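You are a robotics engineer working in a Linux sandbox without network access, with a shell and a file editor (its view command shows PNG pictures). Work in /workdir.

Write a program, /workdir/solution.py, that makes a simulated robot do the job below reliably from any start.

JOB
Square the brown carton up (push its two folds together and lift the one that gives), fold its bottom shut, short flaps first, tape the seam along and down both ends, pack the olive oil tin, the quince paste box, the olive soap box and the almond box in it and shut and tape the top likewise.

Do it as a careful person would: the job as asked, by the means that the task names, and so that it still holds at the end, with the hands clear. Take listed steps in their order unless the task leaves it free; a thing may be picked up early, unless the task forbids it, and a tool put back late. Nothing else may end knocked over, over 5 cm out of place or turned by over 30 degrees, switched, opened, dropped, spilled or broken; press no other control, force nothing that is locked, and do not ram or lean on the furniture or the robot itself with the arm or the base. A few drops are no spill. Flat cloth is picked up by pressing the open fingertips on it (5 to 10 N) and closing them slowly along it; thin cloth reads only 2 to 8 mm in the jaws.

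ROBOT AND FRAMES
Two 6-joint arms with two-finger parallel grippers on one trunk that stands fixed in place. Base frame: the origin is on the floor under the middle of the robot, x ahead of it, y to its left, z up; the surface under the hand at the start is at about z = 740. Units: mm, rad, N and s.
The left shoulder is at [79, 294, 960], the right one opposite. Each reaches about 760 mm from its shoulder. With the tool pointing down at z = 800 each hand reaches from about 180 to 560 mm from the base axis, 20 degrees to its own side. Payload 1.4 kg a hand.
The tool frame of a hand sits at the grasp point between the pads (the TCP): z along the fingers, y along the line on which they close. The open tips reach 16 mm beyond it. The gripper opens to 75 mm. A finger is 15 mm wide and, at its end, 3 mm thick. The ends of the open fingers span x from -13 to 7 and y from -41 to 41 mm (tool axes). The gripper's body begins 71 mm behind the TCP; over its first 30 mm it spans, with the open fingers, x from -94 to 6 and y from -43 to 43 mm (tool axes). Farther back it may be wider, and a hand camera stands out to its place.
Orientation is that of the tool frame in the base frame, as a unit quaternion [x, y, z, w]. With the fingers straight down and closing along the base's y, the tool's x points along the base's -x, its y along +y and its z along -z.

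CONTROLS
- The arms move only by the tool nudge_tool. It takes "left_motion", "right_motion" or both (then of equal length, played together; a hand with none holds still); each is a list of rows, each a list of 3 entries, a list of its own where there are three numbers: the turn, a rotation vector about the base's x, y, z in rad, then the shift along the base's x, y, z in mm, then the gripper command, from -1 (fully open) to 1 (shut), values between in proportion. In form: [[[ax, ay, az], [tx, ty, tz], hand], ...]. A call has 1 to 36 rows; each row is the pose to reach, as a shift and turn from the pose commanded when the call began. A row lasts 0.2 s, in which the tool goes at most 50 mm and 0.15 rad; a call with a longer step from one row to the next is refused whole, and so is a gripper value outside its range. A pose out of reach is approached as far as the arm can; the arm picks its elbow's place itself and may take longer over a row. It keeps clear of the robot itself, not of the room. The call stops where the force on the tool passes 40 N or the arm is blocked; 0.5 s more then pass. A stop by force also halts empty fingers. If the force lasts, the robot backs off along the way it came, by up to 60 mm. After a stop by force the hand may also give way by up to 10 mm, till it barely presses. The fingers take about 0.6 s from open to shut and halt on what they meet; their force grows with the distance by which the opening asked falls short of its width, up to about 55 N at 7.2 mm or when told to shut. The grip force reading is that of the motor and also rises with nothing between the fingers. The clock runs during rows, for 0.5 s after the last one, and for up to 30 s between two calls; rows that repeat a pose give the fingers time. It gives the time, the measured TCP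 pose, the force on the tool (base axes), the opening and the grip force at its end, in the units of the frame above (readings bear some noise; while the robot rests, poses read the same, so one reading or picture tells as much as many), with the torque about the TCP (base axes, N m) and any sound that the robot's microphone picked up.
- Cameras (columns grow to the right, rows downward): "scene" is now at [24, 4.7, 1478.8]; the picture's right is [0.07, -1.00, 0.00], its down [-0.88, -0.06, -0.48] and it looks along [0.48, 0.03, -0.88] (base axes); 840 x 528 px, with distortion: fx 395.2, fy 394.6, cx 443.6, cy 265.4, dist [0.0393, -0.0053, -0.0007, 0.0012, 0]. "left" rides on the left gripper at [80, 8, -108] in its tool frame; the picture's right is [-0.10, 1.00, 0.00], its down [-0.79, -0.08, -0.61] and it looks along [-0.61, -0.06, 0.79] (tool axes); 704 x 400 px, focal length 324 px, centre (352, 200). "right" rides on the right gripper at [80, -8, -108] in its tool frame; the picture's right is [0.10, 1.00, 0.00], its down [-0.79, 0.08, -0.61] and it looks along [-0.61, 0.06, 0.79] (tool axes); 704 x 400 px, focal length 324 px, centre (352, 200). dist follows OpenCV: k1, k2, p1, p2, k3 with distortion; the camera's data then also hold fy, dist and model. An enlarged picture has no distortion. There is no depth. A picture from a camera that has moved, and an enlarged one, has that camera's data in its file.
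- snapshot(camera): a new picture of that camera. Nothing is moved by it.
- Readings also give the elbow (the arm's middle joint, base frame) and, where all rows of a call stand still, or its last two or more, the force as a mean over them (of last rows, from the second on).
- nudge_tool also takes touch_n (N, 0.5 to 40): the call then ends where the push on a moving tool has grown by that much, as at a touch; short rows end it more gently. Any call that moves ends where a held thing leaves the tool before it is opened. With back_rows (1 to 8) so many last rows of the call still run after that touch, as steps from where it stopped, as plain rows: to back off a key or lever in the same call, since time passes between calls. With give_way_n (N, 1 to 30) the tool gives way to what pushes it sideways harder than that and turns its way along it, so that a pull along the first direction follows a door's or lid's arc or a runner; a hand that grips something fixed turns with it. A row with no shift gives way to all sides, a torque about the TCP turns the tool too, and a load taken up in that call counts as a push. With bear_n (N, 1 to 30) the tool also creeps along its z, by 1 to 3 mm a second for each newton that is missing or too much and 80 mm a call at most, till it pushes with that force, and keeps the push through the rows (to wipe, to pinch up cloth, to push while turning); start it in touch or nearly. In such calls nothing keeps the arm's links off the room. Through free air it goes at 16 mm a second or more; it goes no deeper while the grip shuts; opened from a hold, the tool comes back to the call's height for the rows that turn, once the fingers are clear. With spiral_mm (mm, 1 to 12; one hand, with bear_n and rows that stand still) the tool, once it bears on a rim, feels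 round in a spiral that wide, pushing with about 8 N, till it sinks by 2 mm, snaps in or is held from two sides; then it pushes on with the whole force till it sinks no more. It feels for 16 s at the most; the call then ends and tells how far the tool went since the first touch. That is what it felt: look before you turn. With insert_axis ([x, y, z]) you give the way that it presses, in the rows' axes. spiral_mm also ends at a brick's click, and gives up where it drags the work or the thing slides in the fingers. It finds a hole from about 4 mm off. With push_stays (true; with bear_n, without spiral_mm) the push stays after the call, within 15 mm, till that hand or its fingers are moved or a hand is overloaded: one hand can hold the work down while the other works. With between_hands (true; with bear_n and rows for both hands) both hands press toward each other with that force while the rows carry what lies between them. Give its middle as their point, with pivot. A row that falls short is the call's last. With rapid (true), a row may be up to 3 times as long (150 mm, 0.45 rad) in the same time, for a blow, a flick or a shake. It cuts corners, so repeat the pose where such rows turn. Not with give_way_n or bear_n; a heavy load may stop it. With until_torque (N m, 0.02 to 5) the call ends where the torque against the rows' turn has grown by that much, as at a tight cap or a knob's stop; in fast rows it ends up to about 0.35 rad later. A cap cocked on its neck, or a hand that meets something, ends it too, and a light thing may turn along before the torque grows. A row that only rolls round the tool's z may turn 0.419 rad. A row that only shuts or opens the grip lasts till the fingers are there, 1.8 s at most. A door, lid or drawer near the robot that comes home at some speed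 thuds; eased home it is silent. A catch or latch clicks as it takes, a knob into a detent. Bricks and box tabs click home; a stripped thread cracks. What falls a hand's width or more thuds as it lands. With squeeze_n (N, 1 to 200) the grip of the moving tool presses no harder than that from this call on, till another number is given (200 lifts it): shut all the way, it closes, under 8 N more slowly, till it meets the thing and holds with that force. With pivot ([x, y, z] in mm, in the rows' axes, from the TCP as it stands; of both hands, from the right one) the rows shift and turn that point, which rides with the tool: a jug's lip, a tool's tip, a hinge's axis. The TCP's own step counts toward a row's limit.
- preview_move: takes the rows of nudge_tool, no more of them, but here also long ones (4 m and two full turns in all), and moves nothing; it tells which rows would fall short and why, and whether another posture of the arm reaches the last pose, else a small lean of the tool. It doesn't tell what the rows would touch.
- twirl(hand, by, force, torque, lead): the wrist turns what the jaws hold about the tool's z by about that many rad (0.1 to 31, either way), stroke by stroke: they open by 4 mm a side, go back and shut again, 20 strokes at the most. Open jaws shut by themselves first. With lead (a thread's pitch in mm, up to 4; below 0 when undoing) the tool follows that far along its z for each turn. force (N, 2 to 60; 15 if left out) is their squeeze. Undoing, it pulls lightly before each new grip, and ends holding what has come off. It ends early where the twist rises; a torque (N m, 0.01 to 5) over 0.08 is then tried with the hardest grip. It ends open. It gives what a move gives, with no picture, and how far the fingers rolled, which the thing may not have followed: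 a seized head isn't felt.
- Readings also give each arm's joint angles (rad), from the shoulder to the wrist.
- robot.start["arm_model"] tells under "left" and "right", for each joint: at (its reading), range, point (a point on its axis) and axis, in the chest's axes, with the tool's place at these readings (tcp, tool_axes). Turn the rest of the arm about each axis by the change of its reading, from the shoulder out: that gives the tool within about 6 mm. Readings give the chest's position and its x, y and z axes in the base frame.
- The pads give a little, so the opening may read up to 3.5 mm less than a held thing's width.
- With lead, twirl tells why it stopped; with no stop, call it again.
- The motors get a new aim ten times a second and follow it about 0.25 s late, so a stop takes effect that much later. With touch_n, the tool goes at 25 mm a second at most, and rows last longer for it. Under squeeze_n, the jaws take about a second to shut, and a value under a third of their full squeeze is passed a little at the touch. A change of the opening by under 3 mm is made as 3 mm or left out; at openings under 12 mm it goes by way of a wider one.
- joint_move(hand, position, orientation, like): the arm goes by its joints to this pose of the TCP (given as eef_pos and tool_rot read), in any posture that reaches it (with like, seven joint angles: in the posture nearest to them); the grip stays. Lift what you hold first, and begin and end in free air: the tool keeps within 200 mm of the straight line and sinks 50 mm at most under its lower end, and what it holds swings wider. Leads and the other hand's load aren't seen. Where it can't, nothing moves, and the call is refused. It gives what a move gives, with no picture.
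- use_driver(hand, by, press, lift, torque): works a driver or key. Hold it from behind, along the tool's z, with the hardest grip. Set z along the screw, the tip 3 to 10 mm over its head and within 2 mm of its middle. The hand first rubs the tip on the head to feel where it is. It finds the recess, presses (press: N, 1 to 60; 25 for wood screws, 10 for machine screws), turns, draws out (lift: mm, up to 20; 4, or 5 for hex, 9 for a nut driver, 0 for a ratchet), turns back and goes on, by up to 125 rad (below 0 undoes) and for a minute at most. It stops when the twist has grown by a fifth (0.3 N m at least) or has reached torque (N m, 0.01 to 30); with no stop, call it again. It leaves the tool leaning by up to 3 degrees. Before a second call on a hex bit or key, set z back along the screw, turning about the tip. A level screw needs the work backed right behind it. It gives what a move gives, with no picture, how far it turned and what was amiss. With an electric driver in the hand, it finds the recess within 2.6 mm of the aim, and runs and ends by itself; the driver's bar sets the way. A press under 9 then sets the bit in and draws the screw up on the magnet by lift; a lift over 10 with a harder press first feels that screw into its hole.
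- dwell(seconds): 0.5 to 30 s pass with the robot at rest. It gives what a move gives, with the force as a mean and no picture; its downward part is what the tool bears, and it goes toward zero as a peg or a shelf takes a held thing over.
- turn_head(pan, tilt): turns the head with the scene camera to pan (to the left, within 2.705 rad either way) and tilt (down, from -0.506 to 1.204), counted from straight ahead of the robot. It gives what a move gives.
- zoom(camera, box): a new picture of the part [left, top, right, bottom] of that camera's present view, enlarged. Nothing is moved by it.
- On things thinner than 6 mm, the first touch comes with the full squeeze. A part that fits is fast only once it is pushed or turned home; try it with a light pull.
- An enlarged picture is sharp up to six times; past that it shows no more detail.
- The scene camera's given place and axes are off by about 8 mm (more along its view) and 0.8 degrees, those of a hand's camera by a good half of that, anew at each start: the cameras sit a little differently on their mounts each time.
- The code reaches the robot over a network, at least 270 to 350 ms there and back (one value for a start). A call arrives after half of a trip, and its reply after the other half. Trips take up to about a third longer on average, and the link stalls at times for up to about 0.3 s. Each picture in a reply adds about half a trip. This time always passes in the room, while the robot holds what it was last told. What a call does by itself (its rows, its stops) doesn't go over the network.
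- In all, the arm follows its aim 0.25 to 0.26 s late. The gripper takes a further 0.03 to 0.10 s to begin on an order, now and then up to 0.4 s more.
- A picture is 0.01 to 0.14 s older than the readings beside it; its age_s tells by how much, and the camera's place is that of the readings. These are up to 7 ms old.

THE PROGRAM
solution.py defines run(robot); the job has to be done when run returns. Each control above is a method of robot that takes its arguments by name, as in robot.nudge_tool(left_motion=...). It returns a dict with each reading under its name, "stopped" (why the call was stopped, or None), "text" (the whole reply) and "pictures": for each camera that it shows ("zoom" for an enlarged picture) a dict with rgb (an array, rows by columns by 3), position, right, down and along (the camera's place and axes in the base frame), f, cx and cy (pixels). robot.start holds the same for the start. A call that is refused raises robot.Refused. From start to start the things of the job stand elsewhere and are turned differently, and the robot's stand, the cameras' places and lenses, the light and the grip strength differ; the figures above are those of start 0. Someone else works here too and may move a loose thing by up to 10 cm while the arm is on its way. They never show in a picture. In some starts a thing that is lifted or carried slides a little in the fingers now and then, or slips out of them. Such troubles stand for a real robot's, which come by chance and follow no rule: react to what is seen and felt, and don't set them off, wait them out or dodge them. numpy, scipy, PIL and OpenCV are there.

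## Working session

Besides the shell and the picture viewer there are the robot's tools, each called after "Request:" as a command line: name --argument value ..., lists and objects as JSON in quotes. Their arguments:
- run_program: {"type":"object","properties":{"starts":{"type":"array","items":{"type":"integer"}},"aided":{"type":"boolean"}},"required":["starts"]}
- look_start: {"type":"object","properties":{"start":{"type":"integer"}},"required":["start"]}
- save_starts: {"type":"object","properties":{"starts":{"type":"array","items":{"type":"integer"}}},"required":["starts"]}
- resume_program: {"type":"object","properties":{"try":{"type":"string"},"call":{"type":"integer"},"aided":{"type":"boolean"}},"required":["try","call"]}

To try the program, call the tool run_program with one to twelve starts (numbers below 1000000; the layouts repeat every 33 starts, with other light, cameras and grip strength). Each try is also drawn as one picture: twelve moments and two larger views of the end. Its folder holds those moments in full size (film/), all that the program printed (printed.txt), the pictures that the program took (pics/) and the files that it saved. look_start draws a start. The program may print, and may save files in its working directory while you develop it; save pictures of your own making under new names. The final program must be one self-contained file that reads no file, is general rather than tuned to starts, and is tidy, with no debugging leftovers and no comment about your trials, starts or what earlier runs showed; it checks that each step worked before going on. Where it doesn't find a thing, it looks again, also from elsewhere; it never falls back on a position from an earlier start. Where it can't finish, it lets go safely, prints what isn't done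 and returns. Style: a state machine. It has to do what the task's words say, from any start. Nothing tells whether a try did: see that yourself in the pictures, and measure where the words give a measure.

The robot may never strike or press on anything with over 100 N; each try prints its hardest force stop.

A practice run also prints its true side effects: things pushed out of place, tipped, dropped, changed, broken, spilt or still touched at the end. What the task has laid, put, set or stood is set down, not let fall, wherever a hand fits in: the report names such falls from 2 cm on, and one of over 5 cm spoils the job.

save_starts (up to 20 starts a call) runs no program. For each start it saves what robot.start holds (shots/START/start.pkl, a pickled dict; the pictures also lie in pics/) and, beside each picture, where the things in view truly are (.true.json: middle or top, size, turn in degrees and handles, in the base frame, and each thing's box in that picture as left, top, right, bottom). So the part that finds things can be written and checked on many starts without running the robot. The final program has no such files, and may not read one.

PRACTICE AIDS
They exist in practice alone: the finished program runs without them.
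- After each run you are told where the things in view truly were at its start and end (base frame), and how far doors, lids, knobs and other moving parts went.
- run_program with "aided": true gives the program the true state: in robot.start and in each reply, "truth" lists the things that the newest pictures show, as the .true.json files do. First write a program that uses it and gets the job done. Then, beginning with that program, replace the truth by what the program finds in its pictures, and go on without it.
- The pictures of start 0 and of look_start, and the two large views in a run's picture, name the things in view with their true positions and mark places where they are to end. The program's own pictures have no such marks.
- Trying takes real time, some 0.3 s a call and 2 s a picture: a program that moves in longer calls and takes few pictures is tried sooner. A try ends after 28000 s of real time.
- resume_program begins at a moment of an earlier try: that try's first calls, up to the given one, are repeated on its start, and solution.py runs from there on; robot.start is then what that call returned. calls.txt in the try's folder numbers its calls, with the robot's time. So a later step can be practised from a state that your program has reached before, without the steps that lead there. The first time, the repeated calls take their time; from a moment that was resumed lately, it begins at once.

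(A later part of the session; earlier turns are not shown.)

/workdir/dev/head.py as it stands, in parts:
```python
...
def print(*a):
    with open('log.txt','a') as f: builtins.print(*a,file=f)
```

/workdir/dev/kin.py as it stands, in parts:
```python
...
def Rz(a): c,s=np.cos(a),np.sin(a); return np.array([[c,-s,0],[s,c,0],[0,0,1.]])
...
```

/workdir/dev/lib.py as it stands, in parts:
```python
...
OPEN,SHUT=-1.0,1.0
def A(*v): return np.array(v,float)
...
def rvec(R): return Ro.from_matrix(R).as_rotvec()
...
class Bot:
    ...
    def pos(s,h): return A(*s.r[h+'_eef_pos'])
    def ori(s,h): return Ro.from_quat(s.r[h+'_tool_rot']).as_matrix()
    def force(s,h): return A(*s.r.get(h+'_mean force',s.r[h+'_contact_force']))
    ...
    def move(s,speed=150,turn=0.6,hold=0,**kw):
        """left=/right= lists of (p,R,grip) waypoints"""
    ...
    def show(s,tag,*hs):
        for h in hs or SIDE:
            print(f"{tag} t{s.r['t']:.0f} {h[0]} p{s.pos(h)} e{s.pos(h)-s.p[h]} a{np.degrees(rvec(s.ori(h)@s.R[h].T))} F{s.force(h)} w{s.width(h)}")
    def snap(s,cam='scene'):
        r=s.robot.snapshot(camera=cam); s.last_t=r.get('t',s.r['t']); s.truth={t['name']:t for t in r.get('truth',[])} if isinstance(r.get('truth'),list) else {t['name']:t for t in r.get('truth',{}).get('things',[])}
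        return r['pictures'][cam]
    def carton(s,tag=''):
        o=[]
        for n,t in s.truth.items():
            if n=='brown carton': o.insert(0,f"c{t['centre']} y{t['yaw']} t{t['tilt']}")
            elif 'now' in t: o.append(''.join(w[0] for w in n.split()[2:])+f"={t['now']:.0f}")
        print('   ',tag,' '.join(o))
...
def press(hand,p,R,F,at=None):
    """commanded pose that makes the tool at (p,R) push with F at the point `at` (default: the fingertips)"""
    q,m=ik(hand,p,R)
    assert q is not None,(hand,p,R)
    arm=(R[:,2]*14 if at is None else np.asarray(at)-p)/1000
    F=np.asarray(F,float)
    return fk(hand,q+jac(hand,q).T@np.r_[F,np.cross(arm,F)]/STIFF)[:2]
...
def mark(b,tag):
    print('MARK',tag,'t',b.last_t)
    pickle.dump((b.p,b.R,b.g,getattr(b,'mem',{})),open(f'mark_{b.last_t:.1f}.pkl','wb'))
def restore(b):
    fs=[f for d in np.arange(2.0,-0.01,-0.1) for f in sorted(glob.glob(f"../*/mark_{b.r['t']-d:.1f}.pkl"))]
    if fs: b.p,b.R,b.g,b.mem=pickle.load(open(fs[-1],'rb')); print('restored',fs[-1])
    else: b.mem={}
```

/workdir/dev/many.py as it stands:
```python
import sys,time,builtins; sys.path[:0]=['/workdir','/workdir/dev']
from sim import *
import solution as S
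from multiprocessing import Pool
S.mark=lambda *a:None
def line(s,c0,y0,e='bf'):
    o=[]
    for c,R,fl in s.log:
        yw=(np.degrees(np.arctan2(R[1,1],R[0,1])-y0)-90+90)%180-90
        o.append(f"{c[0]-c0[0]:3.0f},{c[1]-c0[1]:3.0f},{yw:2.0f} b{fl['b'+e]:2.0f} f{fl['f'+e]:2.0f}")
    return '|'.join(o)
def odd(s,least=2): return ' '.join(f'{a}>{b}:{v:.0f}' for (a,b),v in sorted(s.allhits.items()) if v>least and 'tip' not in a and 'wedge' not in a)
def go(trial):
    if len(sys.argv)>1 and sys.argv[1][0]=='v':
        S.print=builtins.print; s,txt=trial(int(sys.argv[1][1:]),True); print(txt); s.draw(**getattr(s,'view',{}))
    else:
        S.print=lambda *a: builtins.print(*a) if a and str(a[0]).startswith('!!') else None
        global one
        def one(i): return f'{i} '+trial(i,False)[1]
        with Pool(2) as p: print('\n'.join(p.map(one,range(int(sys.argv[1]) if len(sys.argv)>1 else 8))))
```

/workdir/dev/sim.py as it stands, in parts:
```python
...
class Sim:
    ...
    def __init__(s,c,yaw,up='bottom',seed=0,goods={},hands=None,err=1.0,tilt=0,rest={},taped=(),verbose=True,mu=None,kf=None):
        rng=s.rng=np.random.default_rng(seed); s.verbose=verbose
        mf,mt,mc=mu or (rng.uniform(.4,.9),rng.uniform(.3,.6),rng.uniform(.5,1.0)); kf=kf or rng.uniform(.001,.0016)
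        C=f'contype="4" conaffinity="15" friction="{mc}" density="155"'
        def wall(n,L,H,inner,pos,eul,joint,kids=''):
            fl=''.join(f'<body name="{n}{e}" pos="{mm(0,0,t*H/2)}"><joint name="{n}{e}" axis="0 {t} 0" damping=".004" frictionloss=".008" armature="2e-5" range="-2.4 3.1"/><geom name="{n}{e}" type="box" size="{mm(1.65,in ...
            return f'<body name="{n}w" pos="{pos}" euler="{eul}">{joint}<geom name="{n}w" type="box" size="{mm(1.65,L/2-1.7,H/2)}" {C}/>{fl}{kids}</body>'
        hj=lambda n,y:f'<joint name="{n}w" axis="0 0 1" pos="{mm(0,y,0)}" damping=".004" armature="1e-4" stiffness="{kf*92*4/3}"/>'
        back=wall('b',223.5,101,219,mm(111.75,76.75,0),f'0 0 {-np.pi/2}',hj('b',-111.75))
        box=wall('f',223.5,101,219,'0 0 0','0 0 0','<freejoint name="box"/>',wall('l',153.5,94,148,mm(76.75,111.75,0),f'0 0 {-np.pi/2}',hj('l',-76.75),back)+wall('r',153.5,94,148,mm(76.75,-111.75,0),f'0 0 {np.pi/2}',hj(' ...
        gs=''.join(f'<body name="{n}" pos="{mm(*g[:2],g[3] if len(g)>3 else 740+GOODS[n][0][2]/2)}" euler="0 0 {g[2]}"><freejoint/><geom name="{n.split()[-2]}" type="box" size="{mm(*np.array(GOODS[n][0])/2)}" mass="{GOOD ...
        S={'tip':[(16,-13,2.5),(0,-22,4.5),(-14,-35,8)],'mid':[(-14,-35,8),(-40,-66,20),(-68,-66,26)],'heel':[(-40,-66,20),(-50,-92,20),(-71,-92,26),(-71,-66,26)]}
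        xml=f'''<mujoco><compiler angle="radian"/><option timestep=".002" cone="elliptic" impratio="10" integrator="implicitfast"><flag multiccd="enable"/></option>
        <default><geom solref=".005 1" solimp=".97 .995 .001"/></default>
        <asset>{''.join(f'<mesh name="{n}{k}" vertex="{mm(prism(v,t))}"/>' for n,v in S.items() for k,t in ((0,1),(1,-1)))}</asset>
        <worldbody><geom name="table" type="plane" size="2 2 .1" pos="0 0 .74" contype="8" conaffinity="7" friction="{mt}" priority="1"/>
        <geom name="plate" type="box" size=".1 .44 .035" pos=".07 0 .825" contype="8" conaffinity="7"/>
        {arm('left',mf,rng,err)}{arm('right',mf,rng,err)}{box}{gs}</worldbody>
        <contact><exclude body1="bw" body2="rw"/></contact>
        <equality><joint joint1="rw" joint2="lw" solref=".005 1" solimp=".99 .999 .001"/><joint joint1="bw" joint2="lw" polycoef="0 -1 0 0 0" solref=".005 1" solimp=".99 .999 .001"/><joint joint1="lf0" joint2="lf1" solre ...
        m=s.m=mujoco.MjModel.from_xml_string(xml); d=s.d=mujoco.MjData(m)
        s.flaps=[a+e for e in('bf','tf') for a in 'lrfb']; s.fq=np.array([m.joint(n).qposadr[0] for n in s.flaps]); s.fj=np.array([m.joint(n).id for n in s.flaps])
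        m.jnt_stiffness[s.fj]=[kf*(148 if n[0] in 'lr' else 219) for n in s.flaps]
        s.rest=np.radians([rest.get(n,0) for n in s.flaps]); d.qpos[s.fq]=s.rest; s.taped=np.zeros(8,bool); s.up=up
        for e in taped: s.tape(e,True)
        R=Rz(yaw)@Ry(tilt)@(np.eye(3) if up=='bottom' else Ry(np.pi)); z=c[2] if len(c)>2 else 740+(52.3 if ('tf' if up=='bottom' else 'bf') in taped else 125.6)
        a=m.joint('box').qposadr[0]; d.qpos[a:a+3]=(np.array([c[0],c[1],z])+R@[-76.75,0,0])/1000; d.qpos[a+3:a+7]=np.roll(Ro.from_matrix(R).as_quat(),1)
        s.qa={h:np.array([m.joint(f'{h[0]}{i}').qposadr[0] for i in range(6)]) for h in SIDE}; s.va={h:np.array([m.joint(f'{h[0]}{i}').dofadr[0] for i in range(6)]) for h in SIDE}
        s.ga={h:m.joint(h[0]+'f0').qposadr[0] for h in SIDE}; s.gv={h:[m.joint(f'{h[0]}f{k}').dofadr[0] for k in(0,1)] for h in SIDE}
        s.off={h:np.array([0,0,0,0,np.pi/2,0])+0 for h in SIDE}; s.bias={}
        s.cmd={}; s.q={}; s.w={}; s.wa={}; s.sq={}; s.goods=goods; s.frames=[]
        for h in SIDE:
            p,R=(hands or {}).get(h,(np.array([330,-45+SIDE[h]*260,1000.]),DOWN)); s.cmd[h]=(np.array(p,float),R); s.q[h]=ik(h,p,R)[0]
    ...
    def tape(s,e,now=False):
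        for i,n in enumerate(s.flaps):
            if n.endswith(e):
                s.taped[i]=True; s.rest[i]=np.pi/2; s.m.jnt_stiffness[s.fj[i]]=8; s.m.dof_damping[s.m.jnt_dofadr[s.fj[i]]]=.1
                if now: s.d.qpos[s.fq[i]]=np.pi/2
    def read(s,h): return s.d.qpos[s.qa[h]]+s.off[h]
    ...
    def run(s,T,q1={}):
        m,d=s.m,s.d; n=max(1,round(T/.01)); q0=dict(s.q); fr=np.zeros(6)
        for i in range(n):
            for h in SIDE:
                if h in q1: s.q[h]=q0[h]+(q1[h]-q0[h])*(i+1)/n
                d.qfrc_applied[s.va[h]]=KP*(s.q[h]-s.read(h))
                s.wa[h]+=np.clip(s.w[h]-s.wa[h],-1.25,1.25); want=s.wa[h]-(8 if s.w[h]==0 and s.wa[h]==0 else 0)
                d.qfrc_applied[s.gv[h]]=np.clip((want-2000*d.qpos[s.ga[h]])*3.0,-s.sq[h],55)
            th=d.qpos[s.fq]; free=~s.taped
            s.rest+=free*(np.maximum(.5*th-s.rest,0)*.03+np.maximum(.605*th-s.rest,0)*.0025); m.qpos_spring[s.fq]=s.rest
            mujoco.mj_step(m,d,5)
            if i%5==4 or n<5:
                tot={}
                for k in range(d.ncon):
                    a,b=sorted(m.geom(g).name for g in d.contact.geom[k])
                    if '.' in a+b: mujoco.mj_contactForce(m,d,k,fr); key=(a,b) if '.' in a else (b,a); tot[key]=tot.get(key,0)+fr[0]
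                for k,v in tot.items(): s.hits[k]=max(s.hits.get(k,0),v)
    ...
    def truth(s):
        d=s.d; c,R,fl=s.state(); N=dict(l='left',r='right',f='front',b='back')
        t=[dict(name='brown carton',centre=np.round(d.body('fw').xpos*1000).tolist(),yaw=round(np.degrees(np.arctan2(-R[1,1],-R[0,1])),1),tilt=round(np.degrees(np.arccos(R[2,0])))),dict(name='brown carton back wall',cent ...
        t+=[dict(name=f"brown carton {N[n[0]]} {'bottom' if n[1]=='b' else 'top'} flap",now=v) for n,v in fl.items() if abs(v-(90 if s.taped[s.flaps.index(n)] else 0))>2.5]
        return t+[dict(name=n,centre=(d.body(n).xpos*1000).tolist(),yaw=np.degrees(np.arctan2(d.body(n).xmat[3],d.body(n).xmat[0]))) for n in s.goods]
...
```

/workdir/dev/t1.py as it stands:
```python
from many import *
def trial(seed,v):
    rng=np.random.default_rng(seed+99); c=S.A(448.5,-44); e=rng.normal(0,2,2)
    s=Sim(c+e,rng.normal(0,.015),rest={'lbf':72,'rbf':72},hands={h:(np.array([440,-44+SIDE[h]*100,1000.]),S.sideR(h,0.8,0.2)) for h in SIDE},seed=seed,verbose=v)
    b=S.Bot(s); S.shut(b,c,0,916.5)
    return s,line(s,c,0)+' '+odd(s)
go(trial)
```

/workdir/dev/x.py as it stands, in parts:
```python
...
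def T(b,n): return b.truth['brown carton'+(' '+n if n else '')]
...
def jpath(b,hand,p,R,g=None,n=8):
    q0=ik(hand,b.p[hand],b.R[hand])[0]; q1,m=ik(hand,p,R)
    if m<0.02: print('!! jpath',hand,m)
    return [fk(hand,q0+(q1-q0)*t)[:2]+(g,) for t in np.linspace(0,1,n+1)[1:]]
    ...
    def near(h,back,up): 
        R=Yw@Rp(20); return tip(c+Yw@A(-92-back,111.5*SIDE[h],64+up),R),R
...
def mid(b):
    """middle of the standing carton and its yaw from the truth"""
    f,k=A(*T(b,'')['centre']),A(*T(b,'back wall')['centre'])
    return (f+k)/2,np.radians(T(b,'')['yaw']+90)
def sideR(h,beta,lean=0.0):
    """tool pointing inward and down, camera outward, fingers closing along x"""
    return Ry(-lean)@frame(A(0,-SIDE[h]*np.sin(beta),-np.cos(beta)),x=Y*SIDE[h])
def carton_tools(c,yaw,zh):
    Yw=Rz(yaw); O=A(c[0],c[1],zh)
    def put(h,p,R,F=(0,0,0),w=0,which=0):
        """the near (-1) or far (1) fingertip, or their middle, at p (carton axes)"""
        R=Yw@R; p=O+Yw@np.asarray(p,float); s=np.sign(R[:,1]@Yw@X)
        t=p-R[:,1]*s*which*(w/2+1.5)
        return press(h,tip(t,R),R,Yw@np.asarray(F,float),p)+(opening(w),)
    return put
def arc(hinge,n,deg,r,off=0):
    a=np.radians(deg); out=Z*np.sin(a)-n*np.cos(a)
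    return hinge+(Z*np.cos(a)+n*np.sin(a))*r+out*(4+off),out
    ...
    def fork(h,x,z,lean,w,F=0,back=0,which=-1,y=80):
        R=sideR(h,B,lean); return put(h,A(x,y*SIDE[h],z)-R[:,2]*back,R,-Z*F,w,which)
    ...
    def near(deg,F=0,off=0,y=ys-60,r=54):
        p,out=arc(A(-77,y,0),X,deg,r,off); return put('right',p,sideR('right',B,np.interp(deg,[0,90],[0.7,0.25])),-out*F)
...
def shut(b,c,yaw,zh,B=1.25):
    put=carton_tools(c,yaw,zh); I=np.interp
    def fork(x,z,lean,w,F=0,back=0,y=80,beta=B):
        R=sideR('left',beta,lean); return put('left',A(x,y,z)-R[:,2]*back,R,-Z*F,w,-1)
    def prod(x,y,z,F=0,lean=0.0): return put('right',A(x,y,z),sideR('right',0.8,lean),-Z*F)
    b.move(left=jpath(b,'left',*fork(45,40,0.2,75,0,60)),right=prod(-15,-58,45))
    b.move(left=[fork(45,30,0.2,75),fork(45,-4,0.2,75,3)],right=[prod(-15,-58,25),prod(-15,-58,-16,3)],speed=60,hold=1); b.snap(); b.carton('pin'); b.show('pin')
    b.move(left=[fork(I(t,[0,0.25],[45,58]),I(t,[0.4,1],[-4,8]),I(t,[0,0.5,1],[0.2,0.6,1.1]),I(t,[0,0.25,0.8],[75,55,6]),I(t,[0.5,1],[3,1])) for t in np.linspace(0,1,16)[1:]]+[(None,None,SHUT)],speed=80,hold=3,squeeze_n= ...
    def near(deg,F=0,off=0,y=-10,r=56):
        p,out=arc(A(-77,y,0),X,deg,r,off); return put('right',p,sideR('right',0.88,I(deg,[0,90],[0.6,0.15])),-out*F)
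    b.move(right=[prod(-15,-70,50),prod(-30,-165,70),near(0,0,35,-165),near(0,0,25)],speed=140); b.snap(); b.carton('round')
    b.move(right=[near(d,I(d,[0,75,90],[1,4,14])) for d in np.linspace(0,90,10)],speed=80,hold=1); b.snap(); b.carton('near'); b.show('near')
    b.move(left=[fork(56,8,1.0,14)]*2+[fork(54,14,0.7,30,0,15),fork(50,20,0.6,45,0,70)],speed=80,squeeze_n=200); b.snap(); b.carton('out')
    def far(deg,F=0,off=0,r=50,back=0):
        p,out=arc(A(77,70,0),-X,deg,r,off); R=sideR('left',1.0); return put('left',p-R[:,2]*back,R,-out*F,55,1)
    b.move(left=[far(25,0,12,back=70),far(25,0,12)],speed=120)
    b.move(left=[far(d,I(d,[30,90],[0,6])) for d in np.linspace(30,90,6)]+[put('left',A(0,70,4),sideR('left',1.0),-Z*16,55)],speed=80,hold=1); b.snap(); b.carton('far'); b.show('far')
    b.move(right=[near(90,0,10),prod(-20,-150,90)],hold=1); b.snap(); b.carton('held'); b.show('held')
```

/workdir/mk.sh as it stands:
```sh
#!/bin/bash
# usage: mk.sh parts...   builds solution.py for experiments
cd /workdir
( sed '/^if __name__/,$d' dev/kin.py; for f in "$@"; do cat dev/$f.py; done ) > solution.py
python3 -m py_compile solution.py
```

```bash
cd /workdir; tail -2 runs/048_start24/calls.txt; cat > dev/e2.py <<'EOF'
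def run(robot):
    b=Bot(robot); b.g['left']=SHUT; b.g['right']=SHUT; I=np.interp
    b.move(right=(b.p['right']+[-45,0,0],),left=(b.p['left']+[-8,-5,0],),hold=2)
    b.snap(); b.carton('off'); L=(b.pos('left'),b.ori('left'))
    for k in range(11):
        c,yaw=mid(b); put=carton_tools(c,yaw,916.5); t=T(b,'front bottom flap')['now']; d=min(t+8,92); F=min(4+k,7)
        p,out=arc(A(-77,10,0),X,d,58,0); w=put('right',p,sideR('right',0.88,I(d,[0,90],[0.7,0.35])),-out*F)
        b.move(right=w,left=press('left',*L,-X*F*out[0]*-0.8),speed=40,hold=3); b.snap()
        t=T(b,'front bottom flap')['now']; c,yaw=mid(b); q=Rz(-yaw)@(b.pos('right')+b.ori('right')[:,2]*14-A(c[0],c[1],916.5))-A(-77,0,0); Fr=Rz(-yaw)@b.force('right')
        print(f"{k} th{t:.1f} c{c[:2]} yaw{np.degrees(yaw):.0f} tip{q} F{Fr} M{(q[0]*Fr[2]-q[2]*Fr[0])/1000:.2f} FL{b.force('left')} lw{T(b,'left wall')['now'] if 'brown carton left wall' in b.truth else 0}")
        if t>86: break
EOF
./mk.sh head lib x g e2
```

```text
68 155.9 s nudge_tool
69 156.2 s snapshot
```

Request:
resume_program --try "048_start24" --call 68 --aided true

```text
start 24: the program ran to its end; ended at 186 s after 24 calls; force stops 0; side effects: produce carton back bottom is still touched; produce carton left bottom is still touched; produce carton front bottom is still touched; picture: runs/049_start24/film.png
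truly, at the start (base frame, mm): brown carton middle [476.0, -173.0, 742.0], turned -91.0 degrees; olive oil tin middle [433.0, 90.0, 759.0], turned -55.0 degrees; brown carton inside top [431.0, -172.0, 818.0], turned -91.0 degrees; quince paste box middle [453.0, 250.0, 756.0], turned -12.0 degrees; olive soap box middle [578.0, 66.0, 755.0], turned 79.0 degrees; almond box middle [581.0, 227.0, 759.0], turned -165.0 degrees; brown carton left bottom flap middle [391.0, -136.0, 748.0], turned to 0.0 degrees (shut 90.0, open 0.0); brown carton front bottom flap middle [387.0, -171.0, 742.0], turned to 0.0 degrees (shut 90.0, open 0.0); brown carton left wall middle [476.0, -137.0, 748.0], turned to 2.0 degrees (shut 90.0, open 0.0); brown carton back bottom flap middle [385.0, -321.0, 751.0], turned to 0.0 degrees (shut 90.0, open 0.0); brown carton back wall middle [474.0, -322.0, 751.0], turned to 178.0 degrees (shut 90.0, open 0.0); brown carton left top flap middle [561.0, -138.0, 748.0], turned to 0.0 degrees (shut 90.0, open 0.0); brown carton front top flap middle [565.0, -174.0, 742.0], turned to 0.0 degrees (shut 90.0, open 0.0); brown carton back top flap middle [563.0, -323.0, 751.0], turned to 0.0 degrees (shut 90.0, open 0.0); green tape gun middle [520.0, -512.0, 769.0], turned 15.0 degrees
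truly, at the end (base frame, mm): brown carton middle [321.0, -52.0, 866.0], turned -100.0 degrees; olive oil tin middle [346.0, 324.0, 759.0], turned -56.0 degrees; brown carton inside top [395.0, -65.0, 914.0], turned -100.0 degrees; quince paste box middle [453.0, 250.0, 756.0], turned -12.0 degrees; olive soap box middle [601.0, 222.0, 755.0], turned 41.0 degrees; brown carton front bottom flap middle [331.0, -54.0, 953.0], turned to 20.4 degrees (shut 90.0, open 0.0); brown carton left bottom flap middle [406.0, 7.0, 916.0], turned to 90.2 degrees (shut 90.0, open 0.0); brown carton back bottom flap middle [438.0, -75.0, 943.0], turned to 56.2 degrees (shut 90.0, open 0.0); brown carton right bottom flap middle [383.0, -139.0, 917.0], turned to 88.3 degrees (shut 90.0, open 0.0); brown carton left wall middle [416.0, 44.0, 869.0], turned to 88.6 degrees (shut 90.0, open 0.0); brown carton back wall middle [472.0, -81.0, 872.0], turned to 91.4 degrees (shut 90.0, open 0.0); brown carton left top flap middle [419.0, 43.0, 784.0], turned to 0.0 degrees (shut 90.0, open 0.0); brown carton back top flap middle [476.0, -82.0, 784.0], turned to 0.3 degrees (shut 90.0, open 0.0); brown carton front top flap middle [329.0, -53.0, 777.0], turned to 6.2 degrees (shut 90.0, open 0.0); leaflet middle [803.0, -86.0, 873.0], turned -89.0 degrees
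truly, parts that move: brown carton left bottom flap turns from 90 (shut) to 0 (open) degrees: 0 at the start, 0 to 92.3 on the way, 90.2 at the end; brown carton front bottom flap turns from 90 (shut) to 0 (open) degrees: 0 at the start, 0 to 20.4 on the way, 20.4 at the end; brown carton left wall turns from 90 (shut) to 0 (open) degrees: 2 at the start, 2 to 88.8 on the way, 88.6 at the end; brown carton back bottom flap turns from 90 (shut) to 0 (open) degrees: 0 at the start, 0 to 58.8 on the way, 56.2 at the end; brown carton back wall turns from 90 (shut) to 0 (open) degrees: 178 at the start, 91.2 to 178 on the way, 91.4 at the end; brown carton left top flap turns from 90 (shut) to 0 (open) degrees: 0 at the start, 0 to 0 on the way, 0 at the end; brown carton front top flap turns from 90 (shut) to 0 (open) degrees: 0 at the start, -3.5 to 7.6 on the way, 6.2 at the end; brown carton back top flap turns from 90 (shut) to 0 (open) degrees: 0 at the start, -0.2 to 1.5 on the way, 0.3 at the end
```

```bash
cd /workdir; ./lg | cut -c1-140
```

```text
/workdir/runs/049_start24
    off c[372.0, -50.0, 866.0] y-89.0 t89 fbf=2 lbf=92 lw=88 rbf=89 bbf=58 bw=92 ltf=0 btf=1 ftf=2
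0 th9.5 c[458.5 -47. ] yaw4 tip[  4.2 -12.2  44.1] F[-8.7 -3.7  1.8] M0.39 FL[4.4 2.9 2.2] lw87.4
1 th12.5 c[471.  -42.5] yaw7 tip[ 6.2 -9.9 42.1] F[-11.4  -2.7   1.7] M0.49 FL[5.6 3.5 1.6] lw87.4
2 th18.0 c[480.5 -39.5] yaw9 tip[  9.5 -11.   41. ] F[-13.4  -3.2   3.5] M0.58 FL[6.8 4.8 2.2] lw87.4
3 th18.9 c[414.  -65.5] yaw-6 tip[124.2  10.1  56.7] F[-4.9 -1.5  1.9] M0.52 FL[4.5 0.7 2.4] lw87.6
4 th12.4 c[403. -66.] yaw-9 tip[ 81.3 -11.   59.7] F[3.1 0.9 1.8] M-0.04 FL[ 2.2 -0.5  3. ] lw88.6
5 th8.7 c[395.  -66.5] yaw-11 tip[ 75.1 -11.9  64.2] F[3.4 0.8 1.4] M-0.11 FL[0.7 0.1 2.9] lw88.7
6 th5.0 c[391.  -66.5] yaw-12 tip[ 69.4 -12.5  68.8] F[3.7 0.7 1.3] M-0.16 FL[0.7 0.4 3.2] lw88.8
7 th2.1 c[389.5 -66.5] yaw-12 tip[ 64.  -12.6  71.3] F[3.6 0.8 2.5] M-0.10 FL[1.1 0.1 3.6] lw88.8
8 th12.0 c[394.  -66.5] yaw-11 tip[51.  -9.8 70.7] F[2.5 2.1 1.5] M-0.10 FL[1.2 0.1 3.3] lw88.8
9 th18.6 c[395.  -66.5] yaw-10 tip[60.4 -9.9 67.3] F[-1.8 -1.3  0.3] M0.14 FL[ 0.8 -0.3  3. ] lw88.7
10 th20.4 c[396.5 -66.5] yaw-10 tip[64.3 -9.7 64.9] F[-2.3 -0.7  1.1] M0.22 FL[ 1.3 -0.3  4. ] lw88.6
```

```bash
cd /workdir; tail -2 runs/047_start24/calls.txt; cat > dev/e2.py <<'EOF'
def run(robot):
    b=Bot(robot); restore(b); p0,R0=b.p['left'],b.R['left']; p1,R1=b.pos('left')+Z*50,b.ori('left')
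    for t in (0,0.25,0.4,0.55,0.7,0.85,0.7,0.55,0.4,0.25):
        b.move(left=(p0+(p1-p0)*t,Ro.from_rotvec(rvec(R1@R0.T)*min(t*1.6,1)).as_matrix()@R0),speed=40,hold=3); b.snap()
        th=T(b,'back bottom flap')['now']; c,yaw=mid(b); R=b.ori('left')
        q=Rz(-yaw)@(b.pos('left')+R[:,2]*14+R[:,1]*np.sign(R[0,1])*29-A(c[0],c[1],916.5))-A(77,0,0); Fr=Rz(-yaw)@b.force('left')
        print(f"{t} th{th:.1f} c{c[:2]} yaw{np.degrees(yaw):.0f} tip{q} F{Fr} M{(q[2]*Fr[0]-q[0]*Fr[2])/1000:.2f}",[round(v['now']) for n,v in b.truth.items() if 'bottom' in n])
EOF
./mk.sh head lib x g e2
```

```text
66 162.1 s nudge_tool
67 162.4 s snapshot
```

Request:
resume_program --try "047_start24" --call 66 --aided true

```text
start 24: the program ran to its end; ended at 187 s after 20 calls; force stops 0; side effects: produce carton back bottom is still touched; picture: runs/050_start24/film.png
truly, at the start (base frame, mm): brown carton middle [476.0, -173.0, 742.0], turned -91.0 degrees; olive oil tin middle [433.0, 90.0, 759.0], turned -55.0 degrees; brown carton inside top [431.0, -172.0, 818.0], turned -91.0 degrees; quince paste box middle [453.0, 250.0, 756.0], turned -12.0 degrees; olive soap box middle [578.0, 66.0, 755.0], turned 79.0 degrees; almond box middle [581.0, 227.0, 759.0], turned -165.0 degrees; brown carton left bottom flap middle [391.0, -136.0, 748.0], turned to 0.0 degrees (shut 90.0, open 0.0); brown carton front bottom flap middle [387.0, -171.0, 742.0], turned to 0.0 degrees (shut 90.0, open 0.0); brown carton left wall middle [476.0, -137.0, 748.0], turned to 2.0 degrees (shut 90.0, open 0.0); brown carton back bottom flap middle [385.0, -321.0, 751.0], turned to 0.0 degrees (shut 90.0, open 0.0); brown carton back wall middle [474.0, -322.0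, 751.0], turned to 178.0 degrees (shut 90.0, open 0.0); brown carton left top flap middle [561.0, -138.0, 748.0], turned to 0.0 degrees (shut 90.0, open 0.0); brown carton front top flap middle [565.0, -174.0, 742.0], turned to 0.0 degrees (shut 90.0, open 0.0); brown carton back top flap middle [563.0, -323.0, 751.0], turned to 0.0 degrees (shut 90.0, open 0.0); green tape gun middle [520.0, -512.0, 769.0], turned 15.0 degrees
truly, at the end (base frame, mm): brown carton middle [410.0, -54.0, 866.0], turned -80.0 degrees; olive oil tin middle [346.0, 324.0, 759.0], turned -56.0 degrees; brown carton inside top [486.0, -41.0, 911.0], turned -80.0 degrees; quince paste box middle [453.0, 250.0, 756.0], turned -12.0 degrees; olive soap box middle [601.0, 222.0, 755.0], turned 41.0 degrees; almond box middle [595.0, 291.0, 759.0], turned -165.0 degrees; brown carton left bottom flap middle [473.0, 29.0, 913.0], turned to 90.0 degrees (shut 90.0, open 0.0); brown carton left wall middle [468.0, 66.0, 866.0], turned to 87.9 degrees (shut 90.0, open 0.0); brown carton front bottom flap middle [411.0, -54.0, 955.0], turned to 1.4 degrees (shut 90.0, open 0.0); brown carton back bottom flap middle [525.0, -40.0, 917.0], turned to 90.3 degrees (shut 90.0, open 0.0); brown carton left top flap middle [468.0, 66.0, 782.0], turned to 0.0 degrees (shut 90.0, open 0.0); brown carton back wall middle [563.0, -34.0, 866.0], turned to 92.1 degrees (shut 90.0, open 0.0); brown carton right bottom flap middle [500.0, -116.0, 913.0], turned to 90.0 degrees (shut 90.0, open 0.0); brown carton right wall middle [505.0, -154.0, 866.0], turned to 87.9 degrees (shut 90.0, open 0.0); brown carton front top flap middle [411.0, -54.0, 778.0], turned to 1.8 degrees (shut 90.0, open 0.0); brown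 carton back top flap middle [562.0, -34.0, 778.0], turned to 1.4 degrees (shut 90.0, open 0.0)
truly, parts that move: brown carton left bottom flap turns from 90 (shut) to 0 (open) degrees: 0 at the start, 0 to 92.7 on the way, 90 at the end; brown carton front bottom flap turns from 90 (shut) to 0 (open) degrees: 0 at the start, 0 to 14.9 on the way, 1.4 at the end; brown carton left wall turns from 90 (shut) to 0 (open) degrees: 2 at the start, 2 to 88.2 on the way, 87.9 at the end; brown carton back bottom flap turns from 90 (shut) to 0 (open) degrees: 0 at the start, 0 to 90.3 on the way, 90.3 at the end; brown carton back wall turns from 90 (shut) to 0 (open) degrees: 178 at the start, 91.8 to 178 on the way, 92.1 at the end; brown carton left top flap turns from 90 (shut) to 0 (open) degrees: 0 at the start, 0 to 0 on the way, 0 at the end; brown carton front top flap turns from 90 (shut) to 0 (open) degrees: 0 at the start, -13.4 to 1.8 on the way, 1.8 at the end; brown carton back top flap turns from 90 (shut) to 0 (open) degrees: 0 at the start, -0.2 to 9 on the way, 1.4 at the end
```

```bash
cd /workdir; ./lg | cut -c1-140
```

```text
/workdir/runs/050_start24
restored ../047_start24/mark_162.1.pkl
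0 th90.3 c[492.5 -43. ] yaw9 tip[-66.8  74.8   5. ] F[-0.2  0.3 14.1] M0.94 [90, 90, 2, 90]
0.25 th90.3 c[491.5 -43. ] yaw9 tip[-73.2  78.3   6.9] F[ 0.9 -0.7  8.4] M0.62 [90, 2, 90, 90]
0.4 th90.3 c[491. -43.] yaw9 tip[-76.7  81.1   8.6] F[ 2.3 -1.   5.2] M0.42 [90, 2, 90, 90]
0.55 th89.8 c[488.  -43.5] yaw9 tip[-73.4  84.8  10.6] F[ 1.9 -1.2  2. ] M0.17 [90, 1, 90, 90]
0.7 th77.3 c[487.  -43.5] yaw10 tip[-66.6  81.4  26. ] F[ 0.9 -0.6  1.2] M0.10 [88, 1, 77, 89]
0.85 th61.5 c[486.5 -44. ] yaw10 tip[-62.7  79.   45.3] F[-3.1  1.2 -0.4] M-0.17 [87, 1, 62, 89]
0.7 th74.1 c[486.5 -44. ] yaw10 tip[-63.   80.8  29.3] F[ 3.8 -1.7  2.5] M0.27 [88, 1, 74, 89]
0.55 th85.1 c[486.5 -44. ] yaw10 tip[-68.7  83.6  16.1] F[ 2.2 -0.8  3.1] M0.25 [89, 1, 85, 90]
0.4 th90.3 c[486.5 -44. ] yaw10 tip[-71.6  87.7   8.7] F[-0.6  0.5  5. ] M0.35 [90, 1, 90, 90]
0.25 th90.3 c[486.5 -44. ] yaw10 tip[-68.6  84.6   7.2] F[-2.3  1.2  8.3] M0.55 [90, 1, 90, 90]
```

```bash
cd /workdir; python3 - <<'EOF'
s=open('/workdir/dev/sim.py').read()
s=s.replace("s.rest+=free*(np.maximum(.5*th-s.rest,0)*.03+np.maximum(.605*th-s.rest,0)*.0025); m.qpos_spring[s.fq]=s.rest",
"s.rest+=free*(np.maximum(.58*th-.14-s.rest,0)*.03+np.maximum(.665*th-.146-s.rest,0)*.0025); m.qpos_spring[s.fq]=s.rest\n            s.most=np.maximum(s.most,np.abs(th)); m.jnt_stiffness[s.fj]=np.where(free,s.k1+(s.k0-s.k1)*np.exp(-np.maximum(s.most-.21,0)/s.soft),8)")
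s=s.replace("for e in taped: s.tape(e,True)","s.k1=m.jnt_stiffness[s.fj].copy(); s.k0=s.k1/kf*rng.uniform(.008,.012); s.soft=rng.uniform(.25,.45); s.most=s.rest/.6\n        for e in taped: s.tape(e,True)")
s=s.replace('damping=".004" frictionloss=".008"','damping=".006" frictionloss=".002"').replace("rng.uniform(.001,.0016)","rng.uniform(.0012,.0018)").replace("148,mm","143.5,mm").replace("148 if","143.5 if")
s=s.replace('''stiffness="{kf*92*4/3}"''','''stiffness="{kf*92*4/3}" springref="{skew*(-1 if n=='b' else 1)}"''').replace("        C=f'contype","        skew=rng.uniform(-.03,.03)\n        C=f'contype")
open('/workdir/dev/sim.py','w').write(s)
s=open('/workdir/dev/x.py').read()
a=s.index("    def fork(x,z,lean,w,F=0,back=0,y=80,beta=B):\n        R=sideR('left'"); e=s.index("    def near(deg,F=0,off=0,y=-10")
s=s[:a]+'''    def fork(x,z,lean,w,F=0,back=0,y=80,beta=B):
        R=sideR('left',beta,lean); return put('left',A(x,y,z)-R[:,2]*back,R,-Z*F,w,-1)
    def rfork(x,z,lean,w,F=0,back=0,y=82):
        R=Rz(-I(lean,[0.1,0.7],[0.15,0.4]))@sideR('right',1.15,-lean); return put('right',A(-x,-y,z)-R[:,2]*back,R,-Z*F,w,1)
    def prod(x,y,z,F=0,lean=0.0): return put('right',A(x,y,z),sideR('right',0.8,lean),-Z*F)
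    b.move(left=jpath(b,'left',*fork(42,40,0.2,75,0,60)),right=jpath(b,'right',*rfork(42,40,0.2,75,0,60)))
    b.move(left=[fork(42,30,0.2,75),fork(42,-4,0.2,75,3)],right=[rfork(42,30,0.2,75),rfork(42,-4,0.2,75,3)],speed=60,hold=1); b.snap(); b.carton('pin'); b.show('pin')
    ts=np.linspace(0,1,16)[1:]
    b.move(left=[fork(I(t,[0,0.25],[42,58]),I(t,[0.4,1],[-4,8]),I(t,[0,0.5,1],[0.2,0.6,1.1]),I(t,[0,0.25,0.8],[75,55,6]),I(t,[0.5,1],[3,1])) for t in ts]+[(None,None,SHUT)],
           right=[rfork(I(t,[0,0.25],[42,60]),-4,I(t,[0,0.6],[0.2,0.7]),I(t,[0,0.25,0.7],[75,55,14]),3) for t in ts],speed=80,hold=3,squeeze_n=25); b.snap(); b.carton('60'); b.show('60')
    b.move(right=[rfork(58,0,0.6,30)]*2+[rfork(52,8,0.4,50,0,15),rfork(50,15,0.3,55,0,70)],speed=80)
'''+s[e:]
s=s.replace("b.move(right=[prod(-15,-70,50),prod(-30,-165,70),near(0,0,35,-165),near(0,0,25)],speed=140)","b.move(right=[near(10,0,35,-165),near(15,0,20)],speed=140)").replace("near(d,I(d,[0,75,90],[1,4,14])) for d in np.linspace(0,90,10)","near(d,I(d,[20,75,90],[1,4,12])) for d in np.linspace(20,90,8)").replace("I(deg,[0,90],[0.6,0.15])","I(deg,[20,90],[0.65,0.25])")
open('/workdir/dev/x.py','w').write(s)
EOF
cat > dev/e2.py <<'EOF'
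def run(robot):
    b=Bot(robot); restore(b)
    c,yaw=A(448.5,-44),-0.035
    shut(b,c,yaw,916.5); mark(b,'shut')
EOF
./mk.sh head lib x g e2; python3 dev/t1.py 10 | sort -u
```

```text
0  -5, -4,-5 b-0 f 0| -1,-10, 1 b61 f26| -9,-16, 1 b60 f 9| 21,-23,13 b59 f90| 23,-23,14 b31 f90| 21,-23,14 b90 f90| 22,-22,14 b90 f90 
1  -5, -6,-2 b-0 f 0| -4, -7,-0 b62 f31| -9, -5,-2 b62 f11|  3, -2, 1 b62 f90|  5, -2, 1 b33 f90|  4, -2, 1 b84 f90|  3, -2, 1 b85 f90 
2  -8, -9,-6 b-0 f 0|  8,-18,-4 b-0 f30| 13,-18,-3 b-0 f10| 65,-21, 0 b-0 f13| 64,-20, 0 b-0 f15| 58,-19, 2 b 0 f13| 59,-16, 8 b 0 f 9 r.rail>fbf:19
3  -1,  2,-2 b-0 f 0| -1,  4, 3 b59 f25| -8,  1, 1 b59 f 8|  7,  8, 4 b60 f90| 11,  8, 4 b31 f90|  9,  7, 4 b88 f90|  9,  7, 4 b89 f90 
4 -11,-13,-7 b-0 f 0| 15,-21,-9 b-0 f25| 18,-23,-5 b-0 f 7| 61,-25,-4 b-0 f11| 60,-25,-4 b-0 f13| 65,-29,-5 b 0 f18| 61,-29,-6 b 0 f 7 r.rail>fbf:18
5  -2, -4,-3 b-0 f 0| -2, -9, 1 b60 f25| -8,-14, 1 b59 f 9|  4,-14, 6 b59 f90|  6,-15, 6 b31 f90|  5,-15, 6 b90 f90|  5,-15, 6 b90 f90 
6   4,  9,-6 b-0 f 0|  0,  7, 3 b58 f26| -9,  3,-0 b59 f 7| 16, 15, 6 b60 f38| 37, 15, 5 b29 f22| 29, 17,14 b24 f12| 33, 26,19 b25 f10 l.heel0>bbf:3 l.heel1>fbf:10 r.rail>fbf:9
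7  -2, -3,-3 b-0 f 0|  1, -8, 1 b60 f24| -1,-14, 1 b56 f 7| 34,-10,13 b61 f14| 40,-19,20 b29 f 9| 44,-16,23 b90 f 7| 47,-15,24 b90 f 7 r.rail>fbf:21
8   2, -5,-3 b-0 f 0| -1, -7, 1 b61 f26| -1,-10, 2 b59 f 9| 11, -5, 5 b60 f90| 15, -6, 5 b31 f90| 15, -6, 5 b87 f90| 15, -6, 5 b87 f90 
9  -9,-10,-6 b-0 f 0|  4,-15,-3 b 3 f29| 11,-16,-1 b 3 f 9| 64,-15,-0 b 3 f12| 63,-15,-0 b 3 f13| 43,-13, 1 b 3 f21| 35,-15, 5 b 2 f 9 r.rail>fbf:18
```

```bash
cd /workdir; python3 dev/t1.py v4 | head -9 | cut -c1-170; python3 dev/t1.py v1 | sed -n 5,9p | cut -c1-170
```

```text
      hits l.tip1>lbf:4 r.tip1>rbf:2
    pin c[361.0, -49.0, 865.0] y-96.7 t90 lbf=86 rbf=100
pin t6 l p[526.   53.  931.1] e[ 0.6 -2.7 23.6] a[-2.3 -1.6 -1.1] F[-1.9  1.9  5.6] w75.0
pin t6 r p[ 365.7 -135.1  925.6] e[ 4.9  2.8 11.5] a[ 1.5 -2.4  0.7] F[ 0.  -1.5  4.4] w74.9
      hits l.tip0>bbf:6 l.tip1>lbf:10 l.tip1>lw:6 r.tip1>fbf:21 r.tip1>rbf:21 r.wedge0>fbf:24 r.wedge1>fbf:28
    60 c[388.0, -54.0, 870.0] y-98.9 t91 lbf=81 rbf=85 fbf=25 btf=3
60 t11 l p[502.7  52.9 925.3] e[0.8 0.6 2.9] a[-0.1  0.   0.3] F[-0.9  0.6  2.4] w-0.0
60 t11 r p[ 383.5 -133.5  933.7] e[ 4.5  8.6 22.9] a[ 4.1 -5.8  3. ] F[-3.3  1.7  5.5] w15.8
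      hits r.tip1>rbf:1 r.wedge0>fbf:7 r.wedge1>fbf:4
      hits l.tip0>bbf:68 l.tip1>bbf:73 l.tip1>bw:43 l.tip1>lbf:37 r.tip0>fbf:16 r.tip1>rbf:4 r.wedge0>fbf:11 r.wedge1>fbf:13
    60 c[368.0, -49.0, 866.0] y-90.3 t90 lbf=89 rbf=89 fbf=31 bbf=62
60 t11 l p[507.3  57.2 924.7] e[5.4 4.9 2.3] a[-0.2  0.7  1.7] F[0.4 0.4 0.5] w1.9
60 t11 r p[ 376.4 -132.2  930.9] e[-2.6  9.9 20. ] a[ 4.9 -2.9  3.1] F[-2.7  0.9  3.8] w17.1
      hits l.tip0>bbf:62 l.tip1>bbf:105 l.tip1>bw:48 l.tip1>lbf:54 l.wedge0>bbf:17 l.wedge1>bbf:14 r.tip0>fbf:12 r.tip1>rbf:4 r.wedge0>fbf:4 r.wedge1>fbf:10
```

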